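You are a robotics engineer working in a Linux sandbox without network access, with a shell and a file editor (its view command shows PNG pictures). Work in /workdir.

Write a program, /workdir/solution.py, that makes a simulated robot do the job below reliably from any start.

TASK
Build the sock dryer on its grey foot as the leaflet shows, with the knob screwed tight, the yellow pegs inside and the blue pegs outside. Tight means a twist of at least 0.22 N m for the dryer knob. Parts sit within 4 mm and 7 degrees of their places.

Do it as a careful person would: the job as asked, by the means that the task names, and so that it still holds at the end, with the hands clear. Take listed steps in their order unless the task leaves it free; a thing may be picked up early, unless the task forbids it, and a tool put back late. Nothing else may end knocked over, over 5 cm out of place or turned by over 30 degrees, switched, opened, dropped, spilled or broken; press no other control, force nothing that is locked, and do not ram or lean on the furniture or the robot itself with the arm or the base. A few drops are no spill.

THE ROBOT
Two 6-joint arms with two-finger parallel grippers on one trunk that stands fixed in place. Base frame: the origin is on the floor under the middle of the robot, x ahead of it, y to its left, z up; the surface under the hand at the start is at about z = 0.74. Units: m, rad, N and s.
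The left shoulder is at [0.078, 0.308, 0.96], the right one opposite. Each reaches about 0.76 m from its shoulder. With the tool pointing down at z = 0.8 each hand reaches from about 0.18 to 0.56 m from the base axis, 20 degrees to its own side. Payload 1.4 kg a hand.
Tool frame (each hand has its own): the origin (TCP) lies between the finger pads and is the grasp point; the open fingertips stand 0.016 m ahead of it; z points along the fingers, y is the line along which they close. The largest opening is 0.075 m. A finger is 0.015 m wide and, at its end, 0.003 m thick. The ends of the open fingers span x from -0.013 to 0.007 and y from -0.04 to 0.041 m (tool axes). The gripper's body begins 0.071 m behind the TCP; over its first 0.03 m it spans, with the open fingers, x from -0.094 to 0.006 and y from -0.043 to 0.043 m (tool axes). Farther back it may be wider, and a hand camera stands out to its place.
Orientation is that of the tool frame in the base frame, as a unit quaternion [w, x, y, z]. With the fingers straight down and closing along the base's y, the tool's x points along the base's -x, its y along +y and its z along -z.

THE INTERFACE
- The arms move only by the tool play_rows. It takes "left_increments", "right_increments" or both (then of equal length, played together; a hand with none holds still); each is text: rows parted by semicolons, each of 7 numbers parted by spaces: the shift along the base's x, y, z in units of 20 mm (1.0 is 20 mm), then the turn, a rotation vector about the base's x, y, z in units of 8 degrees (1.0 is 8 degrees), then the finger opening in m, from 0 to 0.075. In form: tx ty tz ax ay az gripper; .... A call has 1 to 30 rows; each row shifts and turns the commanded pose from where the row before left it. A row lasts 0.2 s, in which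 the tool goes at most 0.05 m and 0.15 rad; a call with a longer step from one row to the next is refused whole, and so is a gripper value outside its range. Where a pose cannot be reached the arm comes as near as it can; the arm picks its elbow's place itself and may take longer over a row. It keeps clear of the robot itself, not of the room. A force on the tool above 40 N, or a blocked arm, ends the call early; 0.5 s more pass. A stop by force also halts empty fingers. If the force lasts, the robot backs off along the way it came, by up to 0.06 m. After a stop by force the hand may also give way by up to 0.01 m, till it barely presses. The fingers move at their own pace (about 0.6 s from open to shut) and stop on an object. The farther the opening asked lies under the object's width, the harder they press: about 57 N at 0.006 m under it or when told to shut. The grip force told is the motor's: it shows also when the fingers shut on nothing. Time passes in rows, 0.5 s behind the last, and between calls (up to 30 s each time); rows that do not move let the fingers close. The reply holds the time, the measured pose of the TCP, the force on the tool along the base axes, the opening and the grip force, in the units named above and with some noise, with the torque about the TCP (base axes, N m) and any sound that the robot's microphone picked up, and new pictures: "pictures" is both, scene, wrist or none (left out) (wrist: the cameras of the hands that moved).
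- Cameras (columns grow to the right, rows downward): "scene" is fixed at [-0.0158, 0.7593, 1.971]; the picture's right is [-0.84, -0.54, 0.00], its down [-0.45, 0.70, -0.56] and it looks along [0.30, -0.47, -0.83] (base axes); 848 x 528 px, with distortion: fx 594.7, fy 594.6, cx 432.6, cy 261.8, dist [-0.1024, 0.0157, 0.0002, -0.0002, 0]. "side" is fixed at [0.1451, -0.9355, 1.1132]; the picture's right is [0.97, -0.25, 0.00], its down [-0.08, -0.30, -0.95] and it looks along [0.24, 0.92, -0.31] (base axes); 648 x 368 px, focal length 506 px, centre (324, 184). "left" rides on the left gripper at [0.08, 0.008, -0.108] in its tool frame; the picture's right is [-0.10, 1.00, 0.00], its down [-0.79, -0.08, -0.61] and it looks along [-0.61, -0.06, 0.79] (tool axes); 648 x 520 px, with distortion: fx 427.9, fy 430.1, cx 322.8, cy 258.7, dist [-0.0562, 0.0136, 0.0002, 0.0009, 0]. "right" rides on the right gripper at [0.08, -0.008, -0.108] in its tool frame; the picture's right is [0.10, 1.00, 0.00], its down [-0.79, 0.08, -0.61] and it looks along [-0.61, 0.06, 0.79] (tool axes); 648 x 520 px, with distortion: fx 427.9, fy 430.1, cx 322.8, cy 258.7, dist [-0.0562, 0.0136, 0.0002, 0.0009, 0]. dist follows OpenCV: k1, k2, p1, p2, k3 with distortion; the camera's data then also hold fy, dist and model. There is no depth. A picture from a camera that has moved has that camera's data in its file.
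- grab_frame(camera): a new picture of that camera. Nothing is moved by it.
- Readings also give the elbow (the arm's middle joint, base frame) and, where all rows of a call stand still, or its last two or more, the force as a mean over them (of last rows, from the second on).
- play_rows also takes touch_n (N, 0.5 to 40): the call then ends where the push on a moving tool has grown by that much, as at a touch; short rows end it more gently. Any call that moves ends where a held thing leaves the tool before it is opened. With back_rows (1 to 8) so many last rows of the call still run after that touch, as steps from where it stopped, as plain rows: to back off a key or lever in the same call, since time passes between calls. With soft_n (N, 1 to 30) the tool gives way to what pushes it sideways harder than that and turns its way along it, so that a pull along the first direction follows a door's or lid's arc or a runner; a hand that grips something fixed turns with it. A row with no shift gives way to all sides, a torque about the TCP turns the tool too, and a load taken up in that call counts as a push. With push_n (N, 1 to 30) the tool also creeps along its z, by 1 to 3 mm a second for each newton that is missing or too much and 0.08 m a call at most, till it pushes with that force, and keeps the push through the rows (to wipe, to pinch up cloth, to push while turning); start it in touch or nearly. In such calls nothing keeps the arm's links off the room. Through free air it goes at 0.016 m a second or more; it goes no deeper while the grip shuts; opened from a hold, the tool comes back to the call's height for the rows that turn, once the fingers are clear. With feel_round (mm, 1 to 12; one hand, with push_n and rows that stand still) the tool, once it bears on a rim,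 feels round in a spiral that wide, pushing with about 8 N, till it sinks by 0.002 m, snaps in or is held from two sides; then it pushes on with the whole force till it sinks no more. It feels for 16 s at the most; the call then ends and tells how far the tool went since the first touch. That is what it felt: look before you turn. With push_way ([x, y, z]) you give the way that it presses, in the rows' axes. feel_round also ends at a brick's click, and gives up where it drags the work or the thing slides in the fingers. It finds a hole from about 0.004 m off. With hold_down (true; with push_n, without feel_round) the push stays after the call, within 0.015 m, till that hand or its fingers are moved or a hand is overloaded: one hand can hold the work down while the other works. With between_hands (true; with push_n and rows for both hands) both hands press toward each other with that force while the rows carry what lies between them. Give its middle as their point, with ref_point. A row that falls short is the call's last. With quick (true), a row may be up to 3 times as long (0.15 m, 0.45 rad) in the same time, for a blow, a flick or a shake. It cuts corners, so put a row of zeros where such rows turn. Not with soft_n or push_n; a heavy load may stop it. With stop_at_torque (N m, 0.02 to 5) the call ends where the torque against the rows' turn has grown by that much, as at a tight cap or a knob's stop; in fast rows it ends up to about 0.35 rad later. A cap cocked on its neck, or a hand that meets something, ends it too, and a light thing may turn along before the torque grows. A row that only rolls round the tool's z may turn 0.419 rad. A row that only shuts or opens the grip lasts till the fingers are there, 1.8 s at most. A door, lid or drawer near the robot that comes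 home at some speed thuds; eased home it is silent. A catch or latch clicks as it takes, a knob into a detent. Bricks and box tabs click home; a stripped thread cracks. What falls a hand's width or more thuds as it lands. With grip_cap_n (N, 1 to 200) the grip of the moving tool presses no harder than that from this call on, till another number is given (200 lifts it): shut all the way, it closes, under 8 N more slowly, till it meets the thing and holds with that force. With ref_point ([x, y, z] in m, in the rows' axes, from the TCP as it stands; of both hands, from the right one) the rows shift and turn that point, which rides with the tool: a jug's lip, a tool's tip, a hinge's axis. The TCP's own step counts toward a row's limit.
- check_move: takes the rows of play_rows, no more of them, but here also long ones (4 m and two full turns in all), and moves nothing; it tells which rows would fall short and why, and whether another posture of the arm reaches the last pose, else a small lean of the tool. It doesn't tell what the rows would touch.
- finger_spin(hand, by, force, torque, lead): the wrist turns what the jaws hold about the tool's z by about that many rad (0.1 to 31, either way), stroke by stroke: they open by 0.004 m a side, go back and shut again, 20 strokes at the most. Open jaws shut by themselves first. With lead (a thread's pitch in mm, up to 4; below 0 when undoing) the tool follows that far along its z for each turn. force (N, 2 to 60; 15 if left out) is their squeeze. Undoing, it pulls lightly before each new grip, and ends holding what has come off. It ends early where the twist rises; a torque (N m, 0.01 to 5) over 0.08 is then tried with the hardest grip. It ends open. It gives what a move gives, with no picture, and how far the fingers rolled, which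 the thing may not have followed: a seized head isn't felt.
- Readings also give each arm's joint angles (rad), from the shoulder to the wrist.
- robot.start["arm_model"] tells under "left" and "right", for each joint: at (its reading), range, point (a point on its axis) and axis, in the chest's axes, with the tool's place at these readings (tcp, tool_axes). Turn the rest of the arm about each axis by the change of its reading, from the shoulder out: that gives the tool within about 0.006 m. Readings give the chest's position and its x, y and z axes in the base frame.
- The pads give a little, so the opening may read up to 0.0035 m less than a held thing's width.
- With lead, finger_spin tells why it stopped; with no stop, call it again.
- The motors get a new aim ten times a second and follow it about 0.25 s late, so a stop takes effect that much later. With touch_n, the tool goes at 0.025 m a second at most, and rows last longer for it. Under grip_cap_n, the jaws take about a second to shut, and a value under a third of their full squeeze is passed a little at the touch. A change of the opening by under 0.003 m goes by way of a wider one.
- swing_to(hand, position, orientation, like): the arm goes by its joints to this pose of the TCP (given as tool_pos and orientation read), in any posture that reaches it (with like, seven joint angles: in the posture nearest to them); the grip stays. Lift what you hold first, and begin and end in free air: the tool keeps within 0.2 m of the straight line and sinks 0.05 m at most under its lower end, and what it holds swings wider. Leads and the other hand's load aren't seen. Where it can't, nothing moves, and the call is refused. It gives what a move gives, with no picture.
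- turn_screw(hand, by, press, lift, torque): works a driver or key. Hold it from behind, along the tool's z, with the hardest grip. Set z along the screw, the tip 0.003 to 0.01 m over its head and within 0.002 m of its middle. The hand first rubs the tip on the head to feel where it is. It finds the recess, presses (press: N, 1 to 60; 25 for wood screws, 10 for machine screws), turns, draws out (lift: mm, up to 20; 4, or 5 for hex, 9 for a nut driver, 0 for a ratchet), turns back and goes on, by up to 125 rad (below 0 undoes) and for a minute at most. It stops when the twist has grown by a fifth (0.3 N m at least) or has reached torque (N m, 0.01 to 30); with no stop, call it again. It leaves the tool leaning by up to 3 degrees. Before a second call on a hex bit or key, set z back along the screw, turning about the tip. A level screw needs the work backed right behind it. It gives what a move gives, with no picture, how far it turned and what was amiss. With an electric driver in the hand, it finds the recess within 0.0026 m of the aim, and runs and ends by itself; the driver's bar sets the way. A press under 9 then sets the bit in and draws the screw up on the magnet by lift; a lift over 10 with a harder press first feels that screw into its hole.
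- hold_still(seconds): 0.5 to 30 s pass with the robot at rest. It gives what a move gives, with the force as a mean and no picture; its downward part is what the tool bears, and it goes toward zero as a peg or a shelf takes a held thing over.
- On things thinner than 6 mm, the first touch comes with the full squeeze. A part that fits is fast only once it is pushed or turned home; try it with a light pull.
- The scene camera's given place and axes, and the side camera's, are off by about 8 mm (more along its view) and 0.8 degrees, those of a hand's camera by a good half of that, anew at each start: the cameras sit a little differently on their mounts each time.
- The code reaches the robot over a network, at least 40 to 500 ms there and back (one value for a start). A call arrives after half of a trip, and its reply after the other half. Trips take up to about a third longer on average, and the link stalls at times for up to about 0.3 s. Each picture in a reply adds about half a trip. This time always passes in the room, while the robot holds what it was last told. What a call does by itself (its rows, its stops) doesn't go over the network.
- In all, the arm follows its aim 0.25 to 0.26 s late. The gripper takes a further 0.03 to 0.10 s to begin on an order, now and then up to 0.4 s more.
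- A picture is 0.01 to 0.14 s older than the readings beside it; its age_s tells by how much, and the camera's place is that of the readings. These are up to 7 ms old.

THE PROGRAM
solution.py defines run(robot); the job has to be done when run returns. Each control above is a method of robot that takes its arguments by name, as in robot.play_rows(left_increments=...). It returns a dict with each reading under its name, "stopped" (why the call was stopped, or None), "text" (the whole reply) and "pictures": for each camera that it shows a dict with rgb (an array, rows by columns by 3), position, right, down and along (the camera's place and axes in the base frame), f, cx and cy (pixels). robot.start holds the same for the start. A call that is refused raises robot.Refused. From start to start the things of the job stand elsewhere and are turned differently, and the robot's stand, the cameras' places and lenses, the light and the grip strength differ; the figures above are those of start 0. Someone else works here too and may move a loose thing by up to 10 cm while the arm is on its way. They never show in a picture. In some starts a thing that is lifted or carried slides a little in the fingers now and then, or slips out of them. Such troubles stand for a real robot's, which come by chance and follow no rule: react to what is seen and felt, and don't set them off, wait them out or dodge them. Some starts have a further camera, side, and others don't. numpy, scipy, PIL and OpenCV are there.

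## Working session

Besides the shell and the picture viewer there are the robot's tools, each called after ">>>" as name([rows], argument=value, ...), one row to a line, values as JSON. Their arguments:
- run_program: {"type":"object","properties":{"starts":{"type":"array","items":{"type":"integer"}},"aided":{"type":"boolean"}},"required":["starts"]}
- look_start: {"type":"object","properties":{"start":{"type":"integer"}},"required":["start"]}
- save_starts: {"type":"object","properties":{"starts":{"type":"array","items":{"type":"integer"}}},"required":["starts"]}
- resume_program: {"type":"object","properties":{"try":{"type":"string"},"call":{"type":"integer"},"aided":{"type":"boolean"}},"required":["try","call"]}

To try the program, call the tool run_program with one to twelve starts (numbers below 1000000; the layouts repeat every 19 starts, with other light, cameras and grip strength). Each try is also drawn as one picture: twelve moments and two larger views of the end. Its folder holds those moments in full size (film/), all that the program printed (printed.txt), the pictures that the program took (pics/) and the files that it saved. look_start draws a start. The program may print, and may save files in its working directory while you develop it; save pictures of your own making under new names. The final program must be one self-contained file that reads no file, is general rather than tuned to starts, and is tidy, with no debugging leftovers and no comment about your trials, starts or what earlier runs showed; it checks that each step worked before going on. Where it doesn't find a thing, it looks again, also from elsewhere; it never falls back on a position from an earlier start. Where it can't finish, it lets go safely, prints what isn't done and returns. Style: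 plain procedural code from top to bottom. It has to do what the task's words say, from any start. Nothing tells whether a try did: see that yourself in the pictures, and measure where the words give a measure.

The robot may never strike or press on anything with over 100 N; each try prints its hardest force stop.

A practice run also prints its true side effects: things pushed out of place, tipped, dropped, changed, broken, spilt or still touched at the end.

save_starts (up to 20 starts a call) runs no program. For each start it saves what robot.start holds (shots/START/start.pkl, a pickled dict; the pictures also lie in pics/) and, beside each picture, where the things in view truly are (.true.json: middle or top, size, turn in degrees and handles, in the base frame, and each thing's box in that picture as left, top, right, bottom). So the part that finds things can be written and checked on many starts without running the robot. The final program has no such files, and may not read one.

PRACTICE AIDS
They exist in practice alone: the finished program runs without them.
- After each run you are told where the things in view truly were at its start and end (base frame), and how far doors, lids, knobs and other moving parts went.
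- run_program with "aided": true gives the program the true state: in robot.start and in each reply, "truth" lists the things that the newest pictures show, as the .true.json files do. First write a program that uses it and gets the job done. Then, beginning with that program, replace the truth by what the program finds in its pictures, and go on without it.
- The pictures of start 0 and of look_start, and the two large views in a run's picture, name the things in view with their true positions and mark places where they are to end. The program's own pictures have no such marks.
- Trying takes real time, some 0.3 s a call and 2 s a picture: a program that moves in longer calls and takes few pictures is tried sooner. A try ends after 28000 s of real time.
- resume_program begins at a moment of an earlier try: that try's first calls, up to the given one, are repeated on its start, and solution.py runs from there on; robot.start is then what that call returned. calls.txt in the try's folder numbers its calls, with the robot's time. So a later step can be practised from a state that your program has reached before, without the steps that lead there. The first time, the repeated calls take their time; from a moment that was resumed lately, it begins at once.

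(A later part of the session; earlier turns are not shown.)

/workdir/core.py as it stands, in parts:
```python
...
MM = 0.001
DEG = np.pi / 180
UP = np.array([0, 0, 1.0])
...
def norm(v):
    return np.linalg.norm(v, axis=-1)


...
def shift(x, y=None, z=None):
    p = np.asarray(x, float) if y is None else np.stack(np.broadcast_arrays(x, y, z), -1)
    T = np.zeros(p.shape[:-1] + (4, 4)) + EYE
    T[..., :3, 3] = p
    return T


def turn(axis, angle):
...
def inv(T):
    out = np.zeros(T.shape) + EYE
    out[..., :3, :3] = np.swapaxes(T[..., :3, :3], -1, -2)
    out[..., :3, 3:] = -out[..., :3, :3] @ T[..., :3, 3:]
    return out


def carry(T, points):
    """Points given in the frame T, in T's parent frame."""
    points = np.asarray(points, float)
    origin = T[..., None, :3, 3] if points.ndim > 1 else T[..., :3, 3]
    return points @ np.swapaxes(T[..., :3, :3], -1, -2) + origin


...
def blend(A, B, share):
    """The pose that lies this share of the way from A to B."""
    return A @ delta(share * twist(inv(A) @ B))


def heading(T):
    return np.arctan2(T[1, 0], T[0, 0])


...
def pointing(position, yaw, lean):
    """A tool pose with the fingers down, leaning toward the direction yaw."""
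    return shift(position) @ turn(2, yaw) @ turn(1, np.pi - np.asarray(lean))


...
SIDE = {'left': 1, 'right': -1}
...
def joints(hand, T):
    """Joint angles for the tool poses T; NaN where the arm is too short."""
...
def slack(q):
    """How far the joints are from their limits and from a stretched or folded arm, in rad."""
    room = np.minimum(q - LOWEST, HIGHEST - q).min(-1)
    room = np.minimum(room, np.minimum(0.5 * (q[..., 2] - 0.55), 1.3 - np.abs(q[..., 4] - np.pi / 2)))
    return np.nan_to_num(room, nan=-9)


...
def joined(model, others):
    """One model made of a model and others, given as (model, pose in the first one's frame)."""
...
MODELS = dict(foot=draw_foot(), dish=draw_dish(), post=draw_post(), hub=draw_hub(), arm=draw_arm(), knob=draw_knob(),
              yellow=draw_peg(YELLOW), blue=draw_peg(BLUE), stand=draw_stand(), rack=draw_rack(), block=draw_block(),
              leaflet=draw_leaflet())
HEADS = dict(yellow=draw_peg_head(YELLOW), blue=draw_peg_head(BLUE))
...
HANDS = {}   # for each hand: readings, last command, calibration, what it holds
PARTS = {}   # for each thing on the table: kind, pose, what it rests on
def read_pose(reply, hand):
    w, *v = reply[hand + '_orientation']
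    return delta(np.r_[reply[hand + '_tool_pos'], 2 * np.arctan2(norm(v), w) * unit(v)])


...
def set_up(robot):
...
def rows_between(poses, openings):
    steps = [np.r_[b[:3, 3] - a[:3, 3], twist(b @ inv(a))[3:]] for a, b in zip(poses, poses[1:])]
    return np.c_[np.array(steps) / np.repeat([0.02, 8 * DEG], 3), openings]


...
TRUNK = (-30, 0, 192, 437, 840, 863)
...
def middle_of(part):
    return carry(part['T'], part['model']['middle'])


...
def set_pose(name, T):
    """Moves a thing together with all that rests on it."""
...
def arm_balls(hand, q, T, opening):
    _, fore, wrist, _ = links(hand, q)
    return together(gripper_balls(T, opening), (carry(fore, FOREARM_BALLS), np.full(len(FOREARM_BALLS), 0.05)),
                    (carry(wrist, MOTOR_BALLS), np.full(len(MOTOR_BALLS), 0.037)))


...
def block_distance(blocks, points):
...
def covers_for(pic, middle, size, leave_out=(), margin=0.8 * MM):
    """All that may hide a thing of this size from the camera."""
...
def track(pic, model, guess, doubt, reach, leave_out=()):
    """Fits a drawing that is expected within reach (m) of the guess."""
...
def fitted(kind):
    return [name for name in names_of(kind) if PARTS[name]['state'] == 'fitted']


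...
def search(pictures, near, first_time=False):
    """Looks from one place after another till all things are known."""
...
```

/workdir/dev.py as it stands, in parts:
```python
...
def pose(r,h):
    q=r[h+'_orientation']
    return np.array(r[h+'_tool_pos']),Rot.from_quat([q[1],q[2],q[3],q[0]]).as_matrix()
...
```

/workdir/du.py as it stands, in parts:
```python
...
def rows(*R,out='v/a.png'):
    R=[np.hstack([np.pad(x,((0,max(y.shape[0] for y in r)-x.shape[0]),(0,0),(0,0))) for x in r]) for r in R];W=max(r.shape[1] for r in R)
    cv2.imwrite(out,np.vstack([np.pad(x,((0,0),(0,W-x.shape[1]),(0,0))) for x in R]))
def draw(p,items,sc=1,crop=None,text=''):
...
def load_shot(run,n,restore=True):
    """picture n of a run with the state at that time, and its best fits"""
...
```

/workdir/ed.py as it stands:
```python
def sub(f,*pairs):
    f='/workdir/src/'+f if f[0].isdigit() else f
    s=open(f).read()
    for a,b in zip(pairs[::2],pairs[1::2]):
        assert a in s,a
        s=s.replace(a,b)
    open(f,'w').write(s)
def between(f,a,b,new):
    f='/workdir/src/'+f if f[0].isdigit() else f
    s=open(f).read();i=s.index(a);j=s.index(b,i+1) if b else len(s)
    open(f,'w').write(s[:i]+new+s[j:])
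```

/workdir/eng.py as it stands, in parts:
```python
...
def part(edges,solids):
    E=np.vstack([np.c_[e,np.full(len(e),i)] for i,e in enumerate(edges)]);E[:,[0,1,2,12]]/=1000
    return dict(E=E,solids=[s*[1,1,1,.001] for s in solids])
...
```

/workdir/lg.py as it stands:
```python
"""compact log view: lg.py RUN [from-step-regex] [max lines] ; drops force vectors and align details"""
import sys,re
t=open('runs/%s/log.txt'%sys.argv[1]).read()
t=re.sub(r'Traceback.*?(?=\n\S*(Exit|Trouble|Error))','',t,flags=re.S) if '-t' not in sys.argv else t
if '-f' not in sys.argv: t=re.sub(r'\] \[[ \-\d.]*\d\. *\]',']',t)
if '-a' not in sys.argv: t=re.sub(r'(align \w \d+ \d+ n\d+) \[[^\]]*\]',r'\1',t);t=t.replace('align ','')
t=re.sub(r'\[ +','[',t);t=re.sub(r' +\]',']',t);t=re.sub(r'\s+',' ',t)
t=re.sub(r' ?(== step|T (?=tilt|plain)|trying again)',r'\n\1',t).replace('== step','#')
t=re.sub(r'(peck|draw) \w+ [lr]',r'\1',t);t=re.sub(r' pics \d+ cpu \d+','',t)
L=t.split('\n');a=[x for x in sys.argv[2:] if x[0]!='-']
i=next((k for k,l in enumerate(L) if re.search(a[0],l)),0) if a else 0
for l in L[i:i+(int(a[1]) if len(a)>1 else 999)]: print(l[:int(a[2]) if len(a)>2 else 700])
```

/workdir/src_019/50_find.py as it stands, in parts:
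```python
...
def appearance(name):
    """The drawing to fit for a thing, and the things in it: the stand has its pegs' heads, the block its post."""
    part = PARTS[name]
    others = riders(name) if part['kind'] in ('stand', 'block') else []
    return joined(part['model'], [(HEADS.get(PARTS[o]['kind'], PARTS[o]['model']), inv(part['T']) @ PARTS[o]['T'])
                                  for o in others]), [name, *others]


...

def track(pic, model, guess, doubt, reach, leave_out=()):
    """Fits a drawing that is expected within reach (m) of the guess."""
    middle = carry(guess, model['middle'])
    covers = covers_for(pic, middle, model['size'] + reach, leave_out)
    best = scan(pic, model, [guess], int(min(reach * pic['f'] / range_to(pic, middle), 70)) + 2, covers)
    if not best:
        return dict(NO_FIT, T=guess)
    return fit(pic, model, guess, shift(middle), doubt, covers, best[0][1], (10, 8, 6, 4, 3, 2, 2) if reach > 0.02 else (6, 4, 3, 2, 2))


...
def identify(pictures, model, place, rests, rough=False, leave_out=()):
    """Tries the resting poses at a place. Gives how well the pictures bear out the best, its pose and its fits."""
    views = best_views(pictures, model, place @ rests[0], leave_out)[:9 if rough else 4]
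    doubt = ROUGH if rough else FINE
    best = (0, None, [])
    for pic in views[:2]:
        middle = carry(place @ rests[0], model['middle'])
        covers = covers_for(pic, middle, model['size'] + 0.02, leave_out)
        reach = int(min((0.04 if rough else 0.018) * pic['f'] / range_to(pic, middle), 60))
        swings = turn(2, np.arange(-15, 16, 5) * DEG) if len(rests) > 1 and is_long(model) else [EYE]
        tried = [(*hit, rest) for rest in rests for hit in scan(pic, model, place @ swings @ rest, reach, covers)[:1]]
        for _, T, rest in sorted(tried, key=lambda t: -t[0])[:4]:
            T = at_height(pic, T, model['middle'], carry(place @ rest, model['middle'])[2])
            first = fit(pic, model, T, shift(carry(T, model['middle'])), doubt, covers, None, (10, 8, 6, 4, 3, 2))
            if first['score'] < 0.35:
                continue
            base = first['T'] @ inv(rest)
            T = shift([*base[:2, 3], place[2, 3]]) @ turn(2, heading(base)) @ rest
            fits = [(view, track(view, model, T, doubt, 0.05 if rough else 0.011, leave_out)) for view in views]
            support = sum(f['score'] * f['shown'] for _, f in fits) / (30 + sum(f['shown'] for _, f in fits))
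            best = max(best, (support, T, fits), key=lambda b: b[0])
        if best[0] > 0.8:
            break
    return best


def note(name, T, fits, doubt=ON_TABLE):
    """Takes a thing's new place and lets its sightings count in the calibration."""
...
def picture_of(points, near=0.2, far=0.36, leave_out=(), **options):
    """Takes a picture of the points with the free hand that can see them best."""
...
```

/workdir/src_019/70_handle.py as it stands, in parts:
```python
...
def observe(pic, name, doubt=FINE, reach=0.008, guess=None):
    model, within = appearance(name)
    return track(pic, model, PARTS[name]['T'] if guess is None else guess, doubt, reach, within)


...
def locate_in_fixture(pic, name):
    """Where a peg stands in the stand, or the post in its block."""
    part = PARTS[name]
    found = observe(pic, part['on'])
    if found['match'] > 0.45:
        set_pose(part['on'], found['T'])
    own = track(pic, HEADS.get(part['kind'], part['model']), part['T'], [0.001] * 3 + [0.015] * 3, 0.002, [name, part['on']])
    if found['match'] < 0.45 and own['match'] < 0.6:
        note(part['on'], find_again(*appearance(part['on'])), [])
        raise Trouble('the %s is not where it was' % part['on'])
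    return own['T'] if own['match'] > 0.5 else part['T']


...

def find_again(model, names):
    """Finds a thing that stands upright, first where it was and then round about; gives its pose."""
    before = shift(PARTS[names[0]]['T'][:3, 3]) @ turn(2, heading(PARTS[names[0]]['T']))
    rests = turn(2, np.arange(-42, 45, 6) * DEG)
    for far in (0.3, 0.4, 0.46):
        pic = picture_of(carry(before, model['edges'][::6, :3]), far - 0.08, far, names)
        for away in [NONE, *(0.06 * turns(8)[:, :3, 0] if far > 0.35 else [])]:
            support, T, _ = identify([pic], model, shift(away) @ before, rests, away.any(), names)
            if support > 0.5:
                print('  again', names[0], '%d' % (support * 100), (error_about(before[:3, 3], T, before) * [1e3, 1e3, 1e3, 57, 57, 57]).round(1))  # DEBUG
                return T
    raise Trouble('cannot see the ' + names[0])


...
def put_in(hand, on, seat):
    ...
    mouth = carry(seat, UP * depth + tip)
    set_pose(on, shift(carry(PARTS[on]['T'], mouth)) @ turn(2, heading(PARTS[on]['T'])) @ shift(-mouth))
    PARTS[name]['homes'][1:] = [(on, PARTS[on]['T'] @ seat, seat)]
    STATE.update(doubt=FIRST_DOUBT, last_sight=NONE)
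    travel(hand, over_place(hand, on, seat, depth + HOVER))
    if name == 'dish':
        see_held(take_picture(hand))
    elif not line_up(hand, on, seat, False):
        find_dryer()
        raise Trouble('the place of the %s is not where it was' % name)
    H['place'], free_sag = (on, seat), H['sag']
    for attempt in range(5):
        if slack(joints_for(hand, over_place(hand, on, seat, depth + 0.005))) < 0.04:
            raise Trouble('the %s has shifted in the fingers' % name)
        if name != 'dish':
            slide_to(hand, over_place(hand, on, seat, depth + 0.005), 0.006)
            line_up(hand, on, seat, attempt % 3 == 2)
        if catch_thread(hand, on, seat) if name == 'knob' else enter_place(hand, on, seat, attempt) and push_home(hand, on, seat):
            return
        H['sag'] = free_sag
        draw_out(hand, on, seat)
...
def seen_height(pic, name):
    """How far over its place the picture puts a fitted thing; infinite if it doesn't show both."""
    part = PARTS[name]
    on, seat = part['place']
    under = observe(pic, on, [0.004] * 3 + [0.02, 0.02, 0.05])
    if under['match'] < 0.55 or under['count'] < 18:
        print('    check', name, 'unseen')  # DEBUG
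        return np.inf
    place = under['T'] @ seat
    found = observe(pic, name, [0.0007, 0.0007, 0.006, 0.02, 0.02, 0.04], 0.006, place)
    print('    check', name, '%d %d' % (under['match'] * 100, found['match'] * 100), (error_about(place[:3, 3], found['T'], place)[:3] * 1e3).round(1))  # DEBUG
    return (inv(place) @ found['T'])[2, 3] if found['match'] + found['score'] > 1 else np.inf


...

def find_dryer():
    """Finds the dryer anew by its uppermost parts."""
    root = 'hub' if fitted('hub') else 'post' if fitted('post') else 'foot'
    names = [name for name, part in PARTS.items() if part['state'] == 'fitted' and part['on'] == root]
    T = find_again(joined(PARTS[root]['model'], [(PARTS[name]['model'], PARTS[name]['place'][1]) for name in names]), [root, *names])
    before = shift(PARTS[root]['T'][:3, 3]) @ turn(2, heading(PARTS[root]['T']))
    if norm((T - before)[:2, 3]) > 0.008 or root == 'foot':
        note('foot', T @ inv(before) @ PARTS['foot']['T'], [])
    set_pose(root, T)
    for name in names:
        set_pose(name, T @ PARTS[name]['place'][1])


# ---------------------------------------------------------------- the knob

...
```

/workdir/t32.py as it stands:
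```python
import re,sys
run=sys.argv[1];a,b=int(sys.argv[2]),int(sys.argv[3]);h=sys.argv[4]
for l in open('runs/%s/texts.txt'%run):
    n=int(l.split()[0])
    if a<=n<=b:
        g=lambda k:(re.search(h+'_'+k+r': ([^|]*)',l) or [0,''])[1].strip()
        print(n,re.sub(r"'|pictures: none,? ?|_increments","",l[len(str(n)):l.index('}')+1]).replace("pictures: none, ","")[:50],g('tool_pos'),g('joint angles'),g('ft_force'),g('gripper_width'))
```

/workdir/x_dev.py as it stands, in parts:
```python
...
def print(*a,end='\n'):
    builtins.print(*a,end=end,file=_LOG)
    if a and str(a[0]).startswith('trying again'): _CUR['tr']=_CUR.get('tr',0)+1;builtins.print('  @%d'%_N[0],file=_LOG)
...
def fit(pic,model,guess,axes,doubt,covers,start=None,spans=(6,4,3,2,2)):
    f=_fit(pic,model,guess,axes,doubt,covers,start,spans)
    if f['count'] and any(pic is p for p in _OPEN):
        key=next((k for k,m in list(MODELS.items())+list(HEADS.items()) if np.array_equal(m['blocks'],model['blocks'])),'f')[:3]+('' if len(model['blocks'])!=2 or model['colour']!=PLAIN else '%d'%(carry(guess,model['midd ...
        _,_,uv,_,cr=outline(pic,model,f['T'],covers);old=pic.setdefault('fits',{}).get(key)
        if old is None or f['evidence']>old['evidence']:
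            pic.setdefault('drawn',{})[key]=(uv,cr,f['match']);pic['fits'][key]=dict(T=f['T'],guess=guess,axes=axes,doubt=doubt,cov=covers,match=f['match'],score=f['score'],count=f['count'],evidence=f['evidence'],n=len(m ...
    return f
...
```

```bash
cd /workdir && grep -h "check arm\|check hub\|check post\|check dish\|check knob" runs/019_start*/log.txt | sed 's/.*check//' | sed 's/\[ */[/' | sort | awk '{printf "%s |", $0} END {print ""}' | sed 's/  */ /g' | cut -c1-3500; python lg.py 019_start54 'arm 1' 4 900
```

```text
 arm0 73 68 [-0.2 0.2 -4.9] | arm0 75 57 [-0.6 0.2 -2. ] | arm0 78 55 [0.1 -0.2 -5.7] | arm0 79 51 [0.3 -0.4 -7.6] | arm0 82 66 [0.3 -0. -1.2] | arm0 84 89 [0.2 3.1 -2.8] | arm0 89 75 [-0.2 1.3 0.4] | arm0 92 90 [-0.1 1.2 0.7] | arm0 98 66 [-0.3 0.3 -2.1] | arm0 unseen | arm1 80 82 [0.3 -0.9 0.3] | arm1 81 58 [0.2 -0. -0.9] | arm1 88 76 [0.1 0.2 -2.3] | arm1 89 92 [-0.7 -3.1 -2. ] | arm1 90 80 [-0.3 -0.8 -4.8] | arm1 94 67 [0.1 -0.2 -1.4] | arm1 94 73 [-0.6 -0.6 -5.5] | arm1 95 58 [-0.4 -0.6 -3.3] | arm1 96 87 [0.1 0.2 -0.3] | arm1 unseen | arm1 unseen | arm2 76 58 [-0.2 0.5 -7.7] | arm2 78 74 [0.1 -0. -4. ] | arm2 80 64 [-0.1 0.4 -6. ] | arm2 81 86 [0.2 0.1 -0.2] | arm2 86 71 [0.1 -0.7 -4.2] | arm2 90 91 [0.3 -0.1 -0.5] | arm2 93 51 [-0. 0.2 -3.2] | arm2 97 63 [-0.1 0. -1.8] | arm2 97 77 [-0.9 0.2 0.2] | arm3 100 73 [-0. 0.2 -0.7] | arm3 57 82 [-0.2 1.2 -1.1] | arm3 74 71 [0. 0.4 -5.1] | arm3 75 75 [0. -0.1 -2.6] | arm3 76 99 [-0.9 1. 0. ] | arm3 81 83 [-0.2 -0.3 -0.4] | arm3 94 92 [0. -0.1 -0.3] | arm3 96 91 [-0.3 0.7 -0. ] | arm3 unseen | arm3 unseen | arm3 unseen | dish 82 88 [-0.5 -1. -0.9] | dish 89 96 [-0.1 0.6 -0.2] | dish 90 87 [-0.5 0.8 0.1] | dish 90 89 [-0.5 0.4 -0.4] | dish 91 84 [-0. 0.9 -0.5] | dish 91 99 [-0.7 0.4 -0.6] | dish 92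 84 [0.4 0.7 -0.8] | dish 94 88 [-0.1 0.9 -0.4] | dish 96 88 [0.4 0.7 -0.5] | hub 80 98 [0. -0.4 0.6] | hub 88 55 [0.3 0. 1.4] | hub 88 91 [0.8 -0.8 0.2] | hub 89 90 [0.3 -0.1 1.1] | hub 91 60 [0.4 -0. 0.5] | hub 91 94 [0.8 0.7 0.2] | hub 91 94 [0.9 -0.5 0.7] | hub 93 75 [0.9 -0.1 1.4] | hub 93 86 [0.8 -0.4 0.7] | knob 59 55 [0. -0.2 6.7] | knob 63 74 [0. 0.2 1.2] | knob 78 52 [0.2 -0.1 6.9] | knob 85 71 [0.2 0.3 1.1] | knob 88 70 [-0.1 0.3 7.4] | knob 89 69 [0.3 -0.1 6.6] | knob 91 62 [0.1 -0.2 6.9] | knob 91 70 [0.3 -0.4 7.3] | knob 91 77 [-0.1 -0. 1. ] | knob 91 87 [0.3 0. 7.4] | knob 94 77 [0.1 0.1 0.8] | knob 95 60 [0. -0.2 7.4] | knob 95 81 [0.2 -0.2 1.2] | knob 96 73 [0.2 -0.2 1.3] | knob 97 79 [-0.1 -0.1 1.4] | knob 99 77 [-0.1 0.1 0.9] | post 69 73 [0.1 0.9 2.5] | post 74 82 [-0.3 0.4 0.3] | post 78 86 [-0.1 0.2 -1. ] | post 79 56 [0. 0.1 -1.2] | post 82 84 [-0.1 0.1 2.2] | post 89 74 [-0.7 -0. 0.9] | post 90 89 [-0.3 -0. 2.7] | post 94 84 [-0.2 0.1 4. ] | post 94 91 [-0.7 -0.1 2.4] | post 95 78 [0.4 0.4 1.3] | post unseen | post unseen | post unseen | post unseen | post unseen | post unseen |
# arm 1 call 155 take arm1 right 0.4 r 85 99 n59 r 84 98 n69 peck [-0.8 1.1 20.9] [0.5 -0.6 9.4] push [0.9 -0.4 -0.5] r 89 92 n83 home [0.5 -0.4 -0.2] check arm1 96 87 [0.1 0.2 -0.3]
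# arm 2 call 186 take arm0 right 0.7 SLID arm0 [0. 3. -3.] 87 r 87 98 n12 l 88 89 n58 r 86 98 n17 l 92 86 n56 peck [-0.7 -0.1 22.9] [1.2 -0.2 10.6] push [-0. 0.1 -1.2] r 87 75 n18 home [0.5 0.5 -0.6] check arm0 unseen check arm0 84 89 [0.2 3.1 -2.8]
# arm 3 call 221 take arm2 right 1.5 SLID arm2 [1. -1. 4.] 90 l 98 66 n18 l 98 78 n23 peck [0.1 0.4 22.7] [-1.8 3.3 22.1] sway 2 [0.8 -1.7 21.7] [-3.3 1.2 21.7] out [-1.3 0.2 28.9] l 97 86 n29 peck [0. -0.4 22.6] [-2.9 3.8 21.6] sway 2 [0.2 0.9 21.8] [-2.3 4.4 21.2] out [0.4 -0.6 28.2] l 99 79 n24 r 85 93 n67 peck [0.4 0.1 22.7] [-0.6 0.5 10.9] push [1. 1. -0.1] l 99 100 n16 home [0.8 1. 0.2] check arm2 93 51 [-0. 0.2 -3.2]
# arm 4 call 286 take arm3 right 2.0 SLID arm3 [0. -2. -5.] 81 l 92 96 n35 l 88 86 n33 peck [-1.1 -0.7 24.2] [0.5 0.8 11.7] push [1.8 0.6 -1.5] l 90 93 n33 home [0.6 -0. 0.2] check arm3 94 92 [0. -0.1 -0.3]
```

```bash
cd /workdir && cat > t42.py <<'EOF'
from du import *
import sys
I=[]
for run,n in (('019_start54',285),('019_start54',220),('019_start53',911),('019_start57',514)):
    d=glob.glob('runs/'+run)[0];N=sorted(int(f[-8:-4]) for f in glob.glob(d+'/f0*.pkl'));n=min(N,key=lambda k:abs(k-n))
    pic,f=load_shot(run,n);print(n,{k:'%.2f'%v['match'] for k,v in f.items()})
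    a=fitted('arm')[-1] if n>400 else None
    if a:
        g=track(pic,MODELS['arm'],PARTS[a]['T'],[.01,.01,.003,.03,.03,.1],.012,[a]);T=g['T'];cov=covers_for(pic,carry(T,MODELS['arm']['middle']),.07,[a])
    else:
        k=[k for k in f if k.startswith('arm')][0];T=f[k]['T'];cov=f[k]['cov']
    I.append(draw(pic,[(MODELS['arm'],T,cov)],3,(380,300),'%s %d'%(run,n)))
rows(I[:2],I[2:])
EOF
python t42.py
```

```text
286 {'hub': '0.93', 'arm6': '0.52'}
221 {'hub': '0.85', 'arm9': '0.90'}
911 {'hub': '0.52'}
514 {'hub': '0.54'}
```

View /workdir/v/a.png

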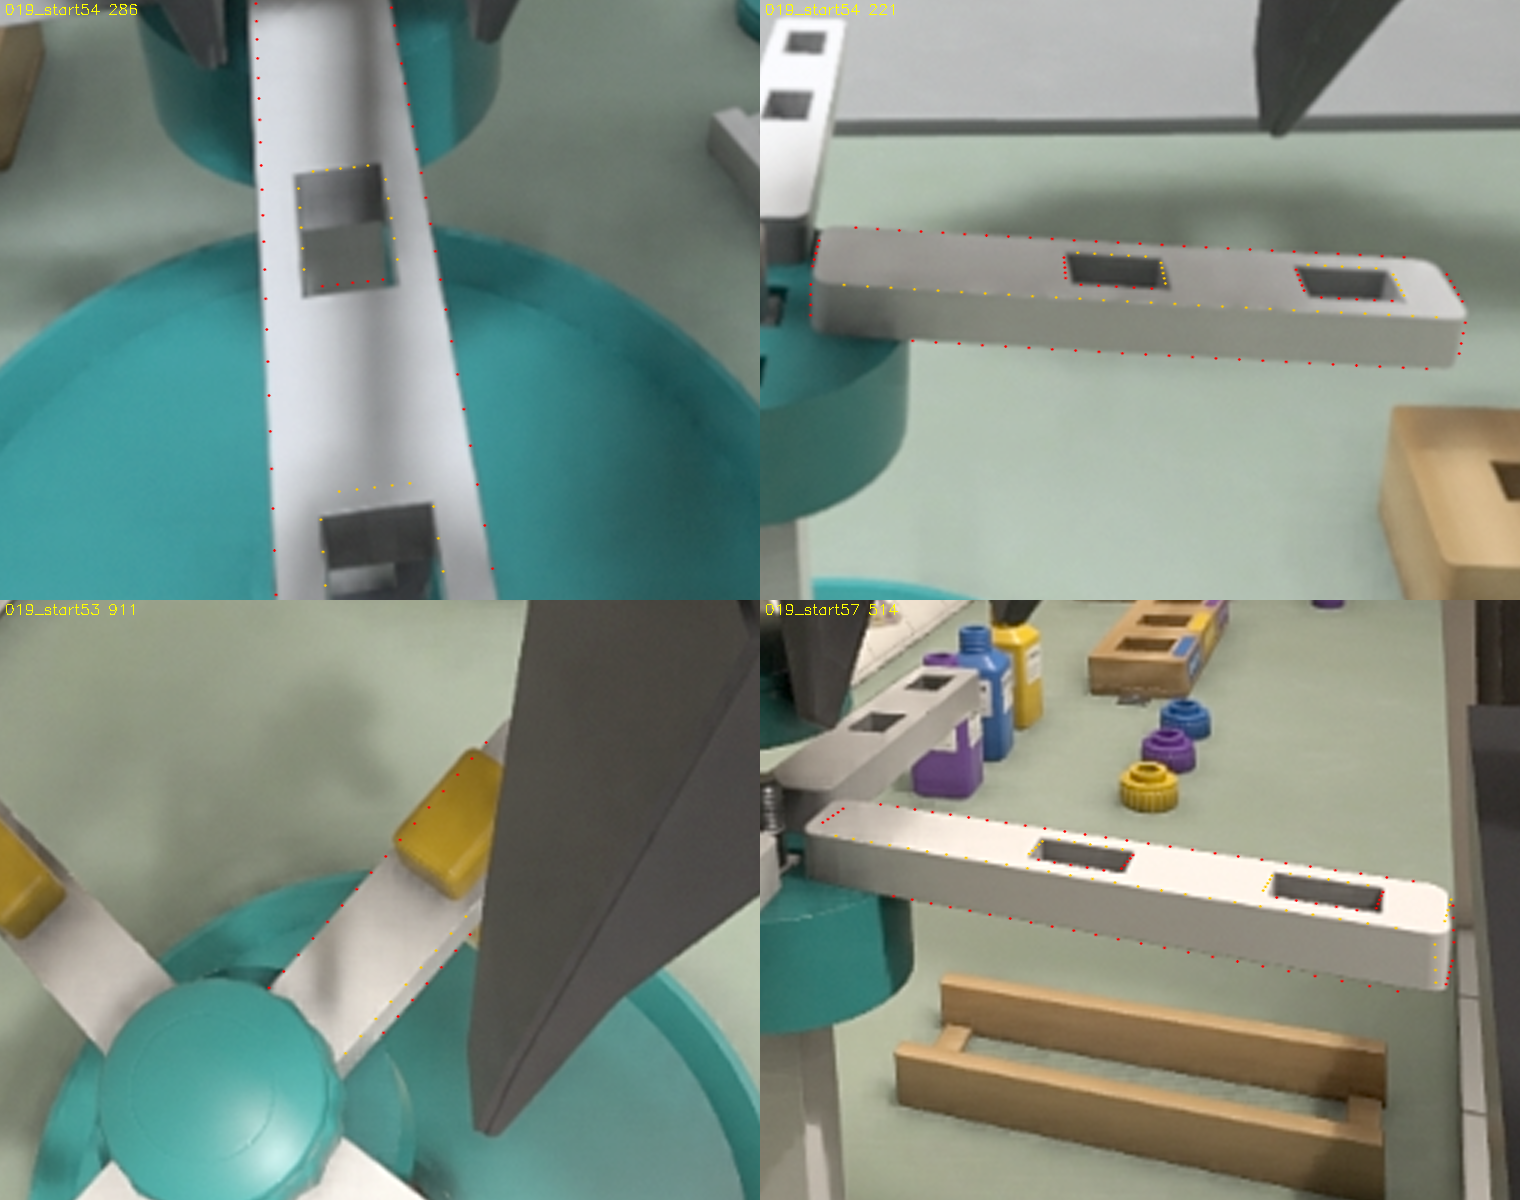

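```bash
cd /workdir && cat > e5.py <<'EOF'
from ed import *
sub('src/50_find.py','''def track(pic, model, guess, doubt, reach, leave_out=()):
    """Fits a drawing that is expected within reach (m) of the guess."""
''','''def track(pic, model, guess, doubt, reach, leave_out=(), about=None):
    """Fits a drawing that is expected within reach (m) of the guess. The doubt holds about its middle or the given point."""
''','''    return fit(pic, model, guess, shift(middle), doubt, covers, best[0][1], (10, 8, 6, 4, 3, 2, 2) if reach > 0.02 else (6, 4, 3, 2, 2))
''','''    spans = (10, 8, 6, 4, 3, 2, 2) if reach > 0.02 else (6, 4, 3, 2, 2)
    return fit(pic, model, guess, shift(middle if about is None else about), doubt, covers, best[0][1], spans)
''',"if first['score'] < 0.35:","if first['score'] < 0.3:")
sub('src/70_handle.py','''def find_again(model, names):
    """Finds a thing that stands upright, first where it was and then round about; gives its pose."""
''','''def find_again(model, names, enough=0.5):
    """Finds a thing that stands upright, first where it was and then round about; gives its pose and the picture."""
''','if support > 0.5:','if support > enough:','                return T\n','                return T, pic\n',
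"find_again(*appearance(part['on'])), [])","find_again(*appearance(part['on']))[0], [])",
'''    found = observe(pic, name, [0.0007, 0.0007, 0.006, 0.02, 0.02, 0.04], 0.006, place)
''','''    play = 0.05 if part['kind'] == 'arm' else 0.02
    found = track(pic, part['model'], place, [0.0007, 0.0007, 0.006, play, play, 0.05], 0.006, [name], place[:3, 3])
''')
between('src/70_handle.py','def find_dryer():','# ---------------------------------------------------------------- the knob','''def with_fitted(name):
    """The drawing of a thing with all that is fitted on it, and their names."""
    others = [(*with_fitted(other), part['place'][1]) for other, part in PARTS.items() if part['state'] == 'fitted' and part['on'] == name]
    model = HEADS.get(PARTS[name]['kind'], PARTS[name]['model'])
    return joined(model, [(other, seat) for other, _, seat in others]), [name] + [n for _, names, _ in others for n in names]


def find_dryer():
    """Finds the dryer anew by its uppermost parts; gives the picture. Each arm has some play of its own."""
    root = 'hub' if fitted('hub') else 'post' if fitted('post') else 'foot'
    model, names = with_fitted(root)
    T, pic = find_again(model, names, 0.5 - 0.04 * len(fitted('arm')))
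    before = shift(PARTS[root]['T'][:3, 3]) @ turn(2, heading(PARTS[root]['T']))
    if norm((T - before)[:2, 3]) > 0.008 or root == 'foot':
        note('foot', T @ inv(before) @ PARTS['foot']['T'], [])
    set_pose(root, T)
    for name in names[1:]:
        on, seat = PARTS[name]['place']
        set_pose(name, PARTS[on]['T'] @ seat)
    for name in fitted('arm'):
        found = track(pic, with_fitted(name)[0], PARTS[name]['T'], [0.005] * 3 + [0.03, 0.03, 0.06], 0.008, names)
        if found['match'] > 0.55:
            set_pose(name, PARTS[name]['T'] @ turn(2, heading(inv(PARTS[name]['T']) @ found['T'])))
    return pic


''')
sub('src/80_job.py','''    find_dryer()
    pegs = fitted('yellow') + fitted('blue')
    pic = picture_of(np.array([middle_of(PARTS[name]) + UP * 0.026 for name in pegs]), 0.26, 0.36, pegs)
    for name in pegs:
''','''    pic = find_dryer()
    for name in fitted('yellow') + fitted('blue'):
''')
EOF
python e5.py; python build.py x_dev.py; head -c 1500 runs/019_start49/log.txt; python t32.py 019_start49 18 33 left | cut -c1-220; python ov.py 019_start49 19-30 -s 0.4 -w 3
```

```text
2617 lines
== step the foot call 15 pics 12 cpu 27
aside hub left 0.5
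trying again: the hub is not where it was
  @21
aside hub left 0.5
  [28 row 4 (row 4: the arm would meet the robot's body; short by 0.008 m and 0.0 rad)]
trying again: cannot see the hub in the fingers
  @29
  [31 row 2 (row 2: the arm would meet the robot's body; short by 0.005 m and 0.0 rad)]
trying again: stopped on the way: the arm fell short
  @31
  [32 row 1 (row 1: the arm would meet the robot's body; short by 0.006 m and 0.017 rad)]
trying again: stopped on the way: the arm fell short
  @32
  [33 row 1 (row 1: the arm would meet the robot's body; short by 0.006 m and 0.017 rad)]
trying again: stopped on the way: the arm fell short
  @33
  [34 row 1 (row 1: the arm would meet the robot's body; short by 0.006 m and 0.017 rad)]
trying again: stopped on the way: the arm fell short
  @34
  [35 row 1 (row 1: the arm would meet the robot's body; short by 0.006 m and 0.017 rad)]
trying again: stopped on the way: the arm fell short
  @35
  [36 row 1 (row 1: the arm would meet the robot's body; short by 0.006 m and 0.017 rad)]
trying again: stopped on the way: the arm fell short
  @36
  [37 row 1 (row 1: the arm would meet the robot's body; short by 0.006 m and 0.017 rad)]
trying again: stopped on the way: the arm fell short
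  @37
  [38 row 1 (row 1: the arm would meet the robot's body; short by 0.006 m and 0.017 rad)]
trying again: stopped on the way: the arm fell short
  @38
  [39 row 1 (row 1: the arm would meet the18  grab_frame {camera: left}    
19  play_rows {left: 13} [0.2757, 0.1615, 0.9101] [0.897, 0.145, 0.0, 2.039, 1.112, 1.831, -1.199] [2.1, -2.0, 0.1] 0.0681
20  play_rows {left: 1} [0.2759, 0.1614, 0.9109] [0.897, 0.14, 0.0, 2.042, 1.11, 1.831, -1.204] [1.6, -1.4, -0.2] 0.075
21  grab_frame {camera: left}    
22  play_rows {left: 1} [0.2756, 0.1613, 0.9108] [0.899, 0.14, 0.0, 2.042, 1.11, 1.831, -1.204] [1.1, -2.1, 0.7] 0.0679
23  play_rows {left: 26} [0.1889, 0.134, 0.8066] [0.602, 0.45, 0.0, 2.18, 0.841, 1.351, 0.688] [0.0, 0.8, 0.6] 0.0679
24  grab_frame {camera: left}    
25  play_rows {left: 5} [0.1757, 0.1297, 0.7789] [0.646, 0.518, 0.0, 2.236, 0.714, 1.34, 0.726] [-0.6, 0.7, 0.3] 0.0679
26  play_rows {left: 4} [0.1702, 0.1287, 0.7648] [0.661, 0.546, 0.0, 2.267, 0.639, 1.339, 0.749] [0.0, -0.3, 0.9] 0.0679
27  play_rows {left: 1} [0.1695, 0.1287, 0.7648] [0.661, 0.546, 0.0, 2.269, 0.639, 1.335, 0.749] [-0.3, 0.2, 3.2] 0.0549
28  play_rows {left: 7} [0.1702, 0.1277, 0.7807] [0.661, 0.487, 0.0, 2.267, 0.689, 1.335, 0.749] [0.8, 0.2, -2.1] 0.0549
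29  grab_frame {camera: left}    
30  play_rows {right: 13} [0.1703, 0.1276, 0.7808] [0.663, 0.487, 0.0, 2.267, 0.691, 1.335, 0.749] [0.3, 0.8, -1.5] 0.0549
31  play_rows {left: 4} [0.1731, 0.1271, 0.7923] [0.656, 0.457, 0.0, 2.246, 0.745, 1.335, 0.744] [-0.2, -0.7, -1.4] 0.0549
32  play_rows {left: 4} [0.1732, 0.1271, 0.7922] [0.656, 0.457, 0.0, 2.244, 0.745, 1.335, 0.744] [0.4, -1.0, -1.6] 0.0549
33  play_rows {left: 4} [0.1733, 0.1271, 0.7923] [0.656, 0.457, 0.0, 2.244, 0.745, 1.335, 0.744] [-1.3, -1.0, -2.0] 0.0549
['o0021.jpg', 'o0024.jpg', 'o0029.jpg']
```

View /workdir/v/a.png

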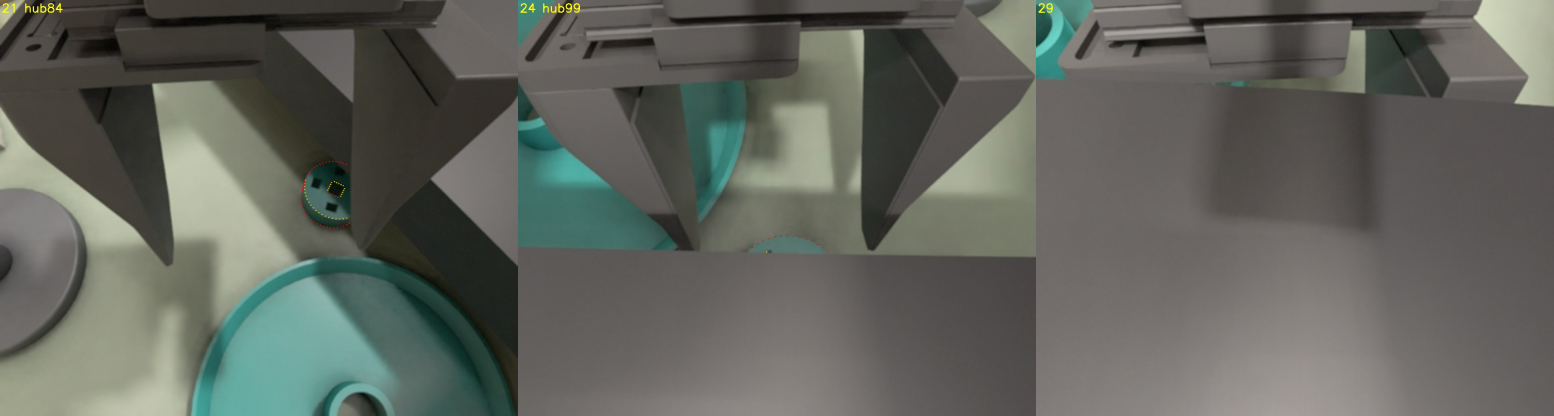

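```bash
cd /workdir && grep -h "would meet" runs/01[0-9]_*/texts.txt | sed 's/.*(row [0-9]*: //; s/;.*//' | sort | uniq -c; cat > t43.py <<'EOF'
from du import *
T0=np.array([TRUNK])*MM
for f in sorted(glob.glob('runs/01[4-9]_*/texts.txt')):
    last=None;best=9
    for l in open(f):
        if 'tool_pos' not in l: continue
        r={}
        for x in l.split(' | '):
            m=re.search(r'((left|right)_(tool_pos|orientation|gripper_width)): (.*)',x)
            if m: r[m[1]]=eval(m[4])
        blocked="robot's body" in l
        for h in SIDE:
            if h+'_incr' not in l: continue
            T=read_pose(r,h);q=joints(h,T)
            if not np.isfinite(q).all(): continue
            c,rad=arm_balls(h,q,T,r[h+'_gripper_width']);g=block_distance(T0,c)-rad
            if blocked and (last is None or norm(last-T[:3,3])>.002): last=T[:3,3];print(f[5:16],l.split()[0],h,'gap %.1f'%(g.min()*1000),'ball',g.argmin(),carry(inv(T),c[g.argmin()])*1000,T[:3,3],re.search(r'short by [^)]*',l)[0])
            if not blocked: best=min(best,g.min())
    if best<.02: print(f[5:16],'least free gap %.1f'%(best*1000))
EOF
python t43.py
```

```text
     62 the arm would meet the other arm
     27 the arm would meet the robot's body
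015_start40 least free gap 17.5
015_start42 least free gap 12.2
015_start43 least free gap 1.7
018_start4/ least free gap 13.0
018_start44 22 right gap 7.3 ball 28 [-74.    38.45 -54.  ] [0.25 0.03 0.8 ] short by 0.013 m and 0.035 rad
018_start44 least free gap 7.2
018_start45 least free gap 4.9
018_start46 least free gap 6.9
018_start47 least free gap 14.7
018_start5/ least free gap 1.0
019_start48 least free gap 6.8
019_start49 28 left gap 18.3 ball 31 [ -6.    39.95 -54.  ] [0.17 0.13 0.78] short by 0.008 m and 0.0 rad
019_start49 31 left gap 17.1 ball 27 [ -3.    36.95 -39.  ] [0.17 0.13 0.79] short by 0.005 m and 0.0 rad
019_start49 least free gap 12.2
019_start50 64 right gap -9.9 ball 82 [  82.    0. -118.] [ 0.28 -0.16  0.77] short by 0.009 m and 0.017 rad
019_start50 least free gap -10.1
019_start52 least free gap 4.5
019_start53 least free gap 9.6
019_start55 least free gap 10.3
```

```bash
cd /workdir && python lg.py 019_start50 '.' 5 600; python t32.py 019_start50 58 68 right | cut -c1-200; cat build.py; cat > x_chk.py <<'EOF'
import pickle
def run(robot):
    set_up(robot);rng=np.random.default_rng(0);out=[];hand='left'
    S=HANDS[hand]['sent']
    while len(out)<420:
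        A=pointing([0.33,rng.uniform(-.02,.22),rng.uniform(.755,.9)],rng.uniform(-np.pi,np.pi),rng.uniform(-50,50)*DEG)@turn(0,rng.normal(0,.15))
        xs=np.arange(0,.25,.002);P=shift(-xs,0*xs,0*xs)@A;w=rng.choice([.02,.045,.075]);q=joints(hand,P)
        c,r=arm_balls(hand,np.nan_to_num(q),P,w);g=(block_distance(np.array([TRUNK])*MM,c)-r).min(1)
        if g[0]<.045 or g.min()>-.02: continue
        a,b=np.argmax(g<.045),np.argmax(g<-.02)
        if slack(q[:b+1]).min()<.05 or b-a>54: continue
        poses=[S,A,*P[np.linspace(a,b,28).round().astype(int)]]
        t=rows_between(poses,[w]*29)
        r=robot.check_move(left_increments=';'.join(' '.join('%.5f'%v for v in row) for row in t))
        out.append((np.array(poses[1:]),w,r['text']))
        if len(out)<3: print(r['text'][:1200])
    pickle.dump(out,open('chk.pkl','wb'))
EOF
python build.py x_chk.py
```

```text
# the foot call 21 aside arm3 right 0.7
trying again: cannot see the arm3 in the fingers @29 aside arm3 right 0.6
trying again: cannot see the arm3 in the fingers @44 aside arm3 right 0.6 SLID arm3 [-6. -17. 26.] 73 [64 row 2 (row 2: the arm would meet the robot's body; short by 0.009 m and 0.017 rad)] [65 row 1 (row 1: the arm would meet the robot's body; short by 0.007 m and 0.017 rad)]
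trying again: the foot is not where it was @72
# dish 1 call 97 take dish left 0.3 peck [0.7 0.5 34.9] [0.2 -0.4 33.] draw [0.8 -3.8 34.4] [-0.6 2.1 29.5] [0.4 -0.6 18.1] push [-0.2 0.8 -0.3] l 91 97 n49 home [0.8 -0.2 0.1] check dish 92 84 [0.4 0.7 -0.8]
58  play_rows {right: 2} [0.1951, -0.1028, 0.7674] [0.761, 0.538, 0.0, 2.162, 0.639, 1.433, 0.66] [-1.8, -0.3, -0.1] 0.0222
59  play_rows {right: 2} [0.1969, -0.1018, 0.7667] [0.759, 0.541, 0.0, 2.157, 0.637, 1.433, 0.658] [-0.6, 0.5, -0.3] 0.0222
60  play_rows {right: 1} [0.1969, -0.1018, 0.7668] [0.759, 0.541, 0.0, 2.157, 0.637, 1.431, 0.658] [-0.8, -1.2, 0.2] 0.009
61  play_rows {right: 7} [0.1974, -0.1013, 0.8043] [0.757, 0.44, 0.0, 2.117, 0.787, 1.433, 0.658] [-2.5, 0.4, -6.3] 0.009
62  grab_frame {camera: right}    
63  play_rows {right: 8} [0.2792, -0.1582, 0.7743] [0.572, 0.29, 0.0, 2.398, 0.276, 1.691, 0.49] [0.2, 1.4, -0.5] 0.009
64  play_rows {right: 5} [0.2783, -0.1582, 0.7735] [0.574, 0.29, 0.0, 2.403, 0.271, 1.691, 0.489] [0.2, 0.3, 4.3] 0.009
65  play_rows {right: 13} [0.2783, -0.1582, 0.7735] [0.574, 0.29, 0.0, 2.403, 0.271, 1.691, 0.489] [0.4, 0.0, 3.4] 0.009
66  play_rows {right: 1} [0.2783, -0.1582, 0.7735] [0.574, 0.29, 0.0, 2.403, 0.271, 1.691, 0.489] [-0.3, 0.8, 4.4] 0.009
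67  play_rows {right: 1} [0.2781, -0.158, 0.7735] [0.574, 0.29, 0.0, 2.403, 0.271, 1.691, 0.489] [-0.3, 1.0, 4.3] 0.0181
68  play_rows {right: 7} [0.2651, -0.1601, 0.8127] [0.602, 0.131, 0.0, 2.391, 0.454, 1.705, 0.51] [-0.5, -0.1, -2.0] 0.0181
import glob,sys
src=''.join(open(f).read() for f in sorted(glob.glob('/workdir/src/[0-9]*.py')))
open('/workdir/core.py','w').write(src)
extra=''.join('\n'+open(f).read() for f in sys.argv[1:])
open('/workdir/solution.py','w').write(src+extra)
print(len(src.splitlines()),'lines')
2617 lines
```

>>> run_program(starts=[0], aided=true)

```text
start 0: the program ran to its end; ended at 66 s after 420 calls; force stops 0; side effects: none; picture: runs/020_start0/film.png
truly, at the start (base frame, m): dryer foot middle [0.355, -0.033, 0.766], turned 170.0 degrees; drip dish middle [0.382, 0.398, 0.753], turned -97.0 degrees; square post middle [0.536, 0.207, 0.855], turned -96.0 degrees; dryer hub middle [0.607, 0.376, 0.751], turned 139.0 degrees; dryer arm middle [0.357, -0.398, 0.746], turned -96.0 degrees; yellow sock peg middle [0.514, -0.186, 0.788], turned -102.0 degrees; blue sock peg middle [0.561, -0.196, 0.788], turned -102.0 degrees; dryer arm middle [0.491, 0.091, 0.749], turned 71.0 degrees; yellow sock peg middle [0.504, -0.231, 0.788], turned -102.0 degrees; blue sock peg middle [0.551, -0.241, 0.788], turned -102.0 degrees; dryer arm middle [0.307, -0.246, 0.759], turned -89.0 degrees; yellow sock peg middle [0.542, -0.286, 0.788], turned -102.0 degrees; blue sock peg middle [0.495, -0.276, 0.788], turned -102.0 degrees; dryer arm middle [0.373, 0.107, 0.749], turned 69.0 degrees; yellow sock peg middle [0.532, -0.331, 0.788], turned -102.0 degrees; blue sock peg middle [0.485, -0.321, 0.788], turned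 -102.0 degrees
truly, at the end (base frame, m): dryer foot middle [0.355, -0.033, 0.766], turned 170.0 degrees; drip dish middle [0.382, 0.398, 0.753], turned -97.0 degrees; square post middle [0.536, 0.207, 0.855], turned -96.0 degrees; dryer hub middle [0.607, 0.376, 0.751], turned 139.0 degrees; dryer arm middle [0.357, -0.398, 0.746], turned -96.0 degrees; yellow sock peg middle [0.514, -0.186, 0.788], turned -102.0 degrees; blue sock peg middle [0.561, -0.196, 0.788], turned -102.0 degrees; dryer arm middle [0.491, 0.091, 0.749], turned 71.0 degrees; yellow sock peg middle [0.504, -0.231, 0.788], turned -102.0 degrees; blue sock peg middle [0.551, -0.241, 0.788], turned -102.0 degrees; dryer arm middle [0.307, -0.246, 0.759], turned -89.0 degrees; yellow sock peg middle [0.542, -0.286, 0.788], turned -102.0 degrees; blue sock peg middle [0.495, -0.276, 0.788], turned -102.0 degrees; dryer arm middle [0.373, 0.107, 0.749], turned 69.0 degrees; yellow sock peg middle [0.532, -0.331, 0.788], turned -102.0 degrees; blue sock peg middle [0.485, -0.321, 0.788], turned -102.0 degrees
left hand would fall short: row 7, 8, 9, 10, 11, 12, 13, 14, 15, 16, 17, 18, 19, 20, 21, 22, 23, 24, 25, 26, 27, 28, 29 (row 7: the arm would meet the robot's body; short by 0.004 m and 0.0 rad; no clear posture reaches the last pose from here)
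left hand would fall short: row 17, 18, 19, 20, 21, 22, 23, 24, 25, 26, 27, 28, 29 (row 17: the arm would meet the robot's body; short by 0.006 m and 0.0 rad; no clear posture reaches the last pose from here)
```

```bash
cd /workdir && python build.py x_dev.py; cat > t44.py <<'EOF'
from du import *
D=pickle.load(open('runs/020_start0/chk.pkl','rb'));T0=np.array([TRUNK])*MM;R=[]
for P,w,t in D:
    m=re.search(r'\(row (\d+): ([^;]*);',t)
    if not m: R.append((P[-1],w,None));continue
    k=int(m[1])-1
    if 'body' not in m[2] or k<2: print('skip',k,m[2]);continue
    R.append((blend(P[k-1],P[k],.5),w,k))
G=[]
for T,w,k in R:
    q=joints('left',T);c,r=arm_balls('left',q,T,w);g=block_distance(T0,c)-r;i=g.argmin();G.append((g.min()*1000,i,k is None,T,w))
pickle.dump(G,open('v/chk2.pkl','wb'))
for name,sel in (('finger',range(64)),('body',range(64,80)),('b80',[80]),('b81',[81]),('cam',[82]),('b83',[83,84]),('rest',range(85,99))):
    g=np.array([x[0] for x in G if x[1] in sel and not x[2]]);print(name,len(g),np.percentile(g,[0,10,50,90,100]).round(1) if len(g) else '','never',sum(x[2] for x in G if x[1] in sel))
for g,i,n,T,w in sorted(G,key=lambda x:-x[0])[:25]:
    e=carry(inv(T),np.array([[.162,T[1,3],z] for z in (.84,.863)]))*1000
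    print('%.0f'%g,i,w,T[:3,3]*1000,'edge',e.round().tolist(),'normal',(T[:3,:3].T@[-1,0,0]).round(2))
EOF
python t44.py
```

```text
2617 lines
finger 174 [-6.7  0.2 11.8 25.  37.7] never 0
body 146 [ 7.6 11.  15.8 21.7 36.7] never 0
b80 25 [-2.2  2.2 13.2 23.4 25. ] never 0
b81 9 [-19.8 -12.2   5.   16.5  31. ] never 0
cam 61 [-15.7 -14.5  -1.5  18.7  38.5] never 0
b83 5 [ 8.9 11.5 16.  28.5 30.8] never 0
rest 0  never 0
38 82 0.045 [184.   205.09 765.97] edge [[65.0, 15.0, -38.0], [82.0, 15.0, -54.0]] normal [0.5  0.67 0.54]
38 19 0.02 [201.    15.89 805.8 ] edge [[42.0, 30.0, -2.0], [58.0, 32.0, -19.0]] normal [0.48 0.67 0.57]
37 79 0.02 [215.   127.45 759.11] edge [[67.0, 53.0, -45.0], [84.0, 53.0, -61.0]] normal [0.13 0.98 0.15]
36 79 0.02 [190.   216.78 775.68] edge [[50.0, 35.0, -34.0], [64.0, 41.0, -52.0]] normal [0.44 0.71 0.55]
34 79 0.045 [204.   136.66 761.59] edge [[65.0, 46.0, -39.0], [83.0, 48.0, -53.0]] normal [0.15 0.94 0.3 ]
33 31 0.02 [192.   129.58 785.03] edge [[50.0, 23.0, -30.0], [64.0, 24.0, -48.0]] normal [0.56 0.69 0.46]
33 23 0.045 [200.   112.66 804.13] edge [[47.0, 22.0, -2.0], [65.0, 20.0, -17.0]] normal [0.52 0.66 0.54]
32 23 0.045 [184.   212.71 802.98] edge [[41.0, -1.0, -13.0], [56.0, -4.0, -30.0]] normal [0.74 0.24 0.62]
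31 81 0.02 [300.    75.23 755.75] edge [[22.0, 75.0, -141.0], [6.0, 76.0, -157.0]] normal [ 0.6   0.54 -0.6 ]
31 27 0.02 [200.     1.21 799.24] edge [[38.0, 34.0, -23.0], [47.0, 38.0, -43.0]] normal [0.57 0.73 0.38]
31 83 0.075 [304.    50.13 763.21] edge [[41.0, -71.0, -139.0], [25.0, -75.0, -154.0]] normal [ 0.68 -0.4  -0.62]
31 31 0.045 [174.    85.02 779.94] edge [[48.0, 3.0, -37.0], [64.0, 2.0, -55.0]] normal [0.69 0.39 0.61]
30 11 0.02 [206.   207.28 826.49] edge [[21.0, 40.0, 8.0], [37.0, 43.0, -8.0]] normal [0.25 0.89 0.39]
30 82 0.02 [170.    96.05 770.52] edge [[51.0, 2.0, -48.0], [66.0, 1.0, -66.0]] normal [0.7  0.42 0.58]
30 82 0.045 [286.   211.49 759.5 ] edge [[18.0, 93.0, -113.0], [3.0, 96.0, -130.0]] normal [ 0.58  0.69 -0.43]
30 31 0.02 [174.    44.7  783.03] edge [[44.0, -3.0, -38.0], [59.0, -6.0, -55.0]] normal [0.75 0.4  0.53]
29 79 0.02 [191.   195.97 781.98] edge [[53.0, 14.0, -35.0], [67.0, 11.0, -53.0]] normal [0.63 0.67 0.39]
29 15 0.02 [202.    69.23 825.9 ] edge [[32.0, 28.0, 3.0], [48.0, 23.0, -13.0]] normal [0.56 0.76 0.33]
29 27 0.02 [166.   198.91 784.39] edge [[36.0, 9.0, -42.0], [50.0, 12.0, -60.0]] normal [ 0.8  -0.01  0.6 ]
28 79 0.075 [219.   165.1  771.69] edge [[61.0, 49.0, -42.0], [78.0, 47.0, -57.0]] normal [0.19 0.98 0.07]
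27 82 0.045 [190.   179.15 756.44] edge [[70.0, -19.0, -50.0], [85.0, -18.0, -67.0]] normal [ 0.49 -0.77  0.41]
27 27 0.045 [193.   -15.77 790.85] edge [[47.0, 23.0, -25.0], [60.0, 24.0, -44.0]] normal [0.63 0.6  0.49]
27 11 0.02 [197.   174.96 823.4 ] edge [[33.0, 19.0, 3.0], [47.0, 19.0, -16.0]] normal [0.68 0.56 0.47]
27 31 0.02 [168.   178.32 782.35] edge [[36.0, -7.0, -45.0], [49.0, -11.0, -64.0]] normal [0.84 0.21 0.51]
26 55 0.02 [191.    57.88 800.9 ] edge [[36.0, -20.0, -26.0], [44.0, -23.0, -47.0]] normal [ 0.81 -0.45  0.36]
```

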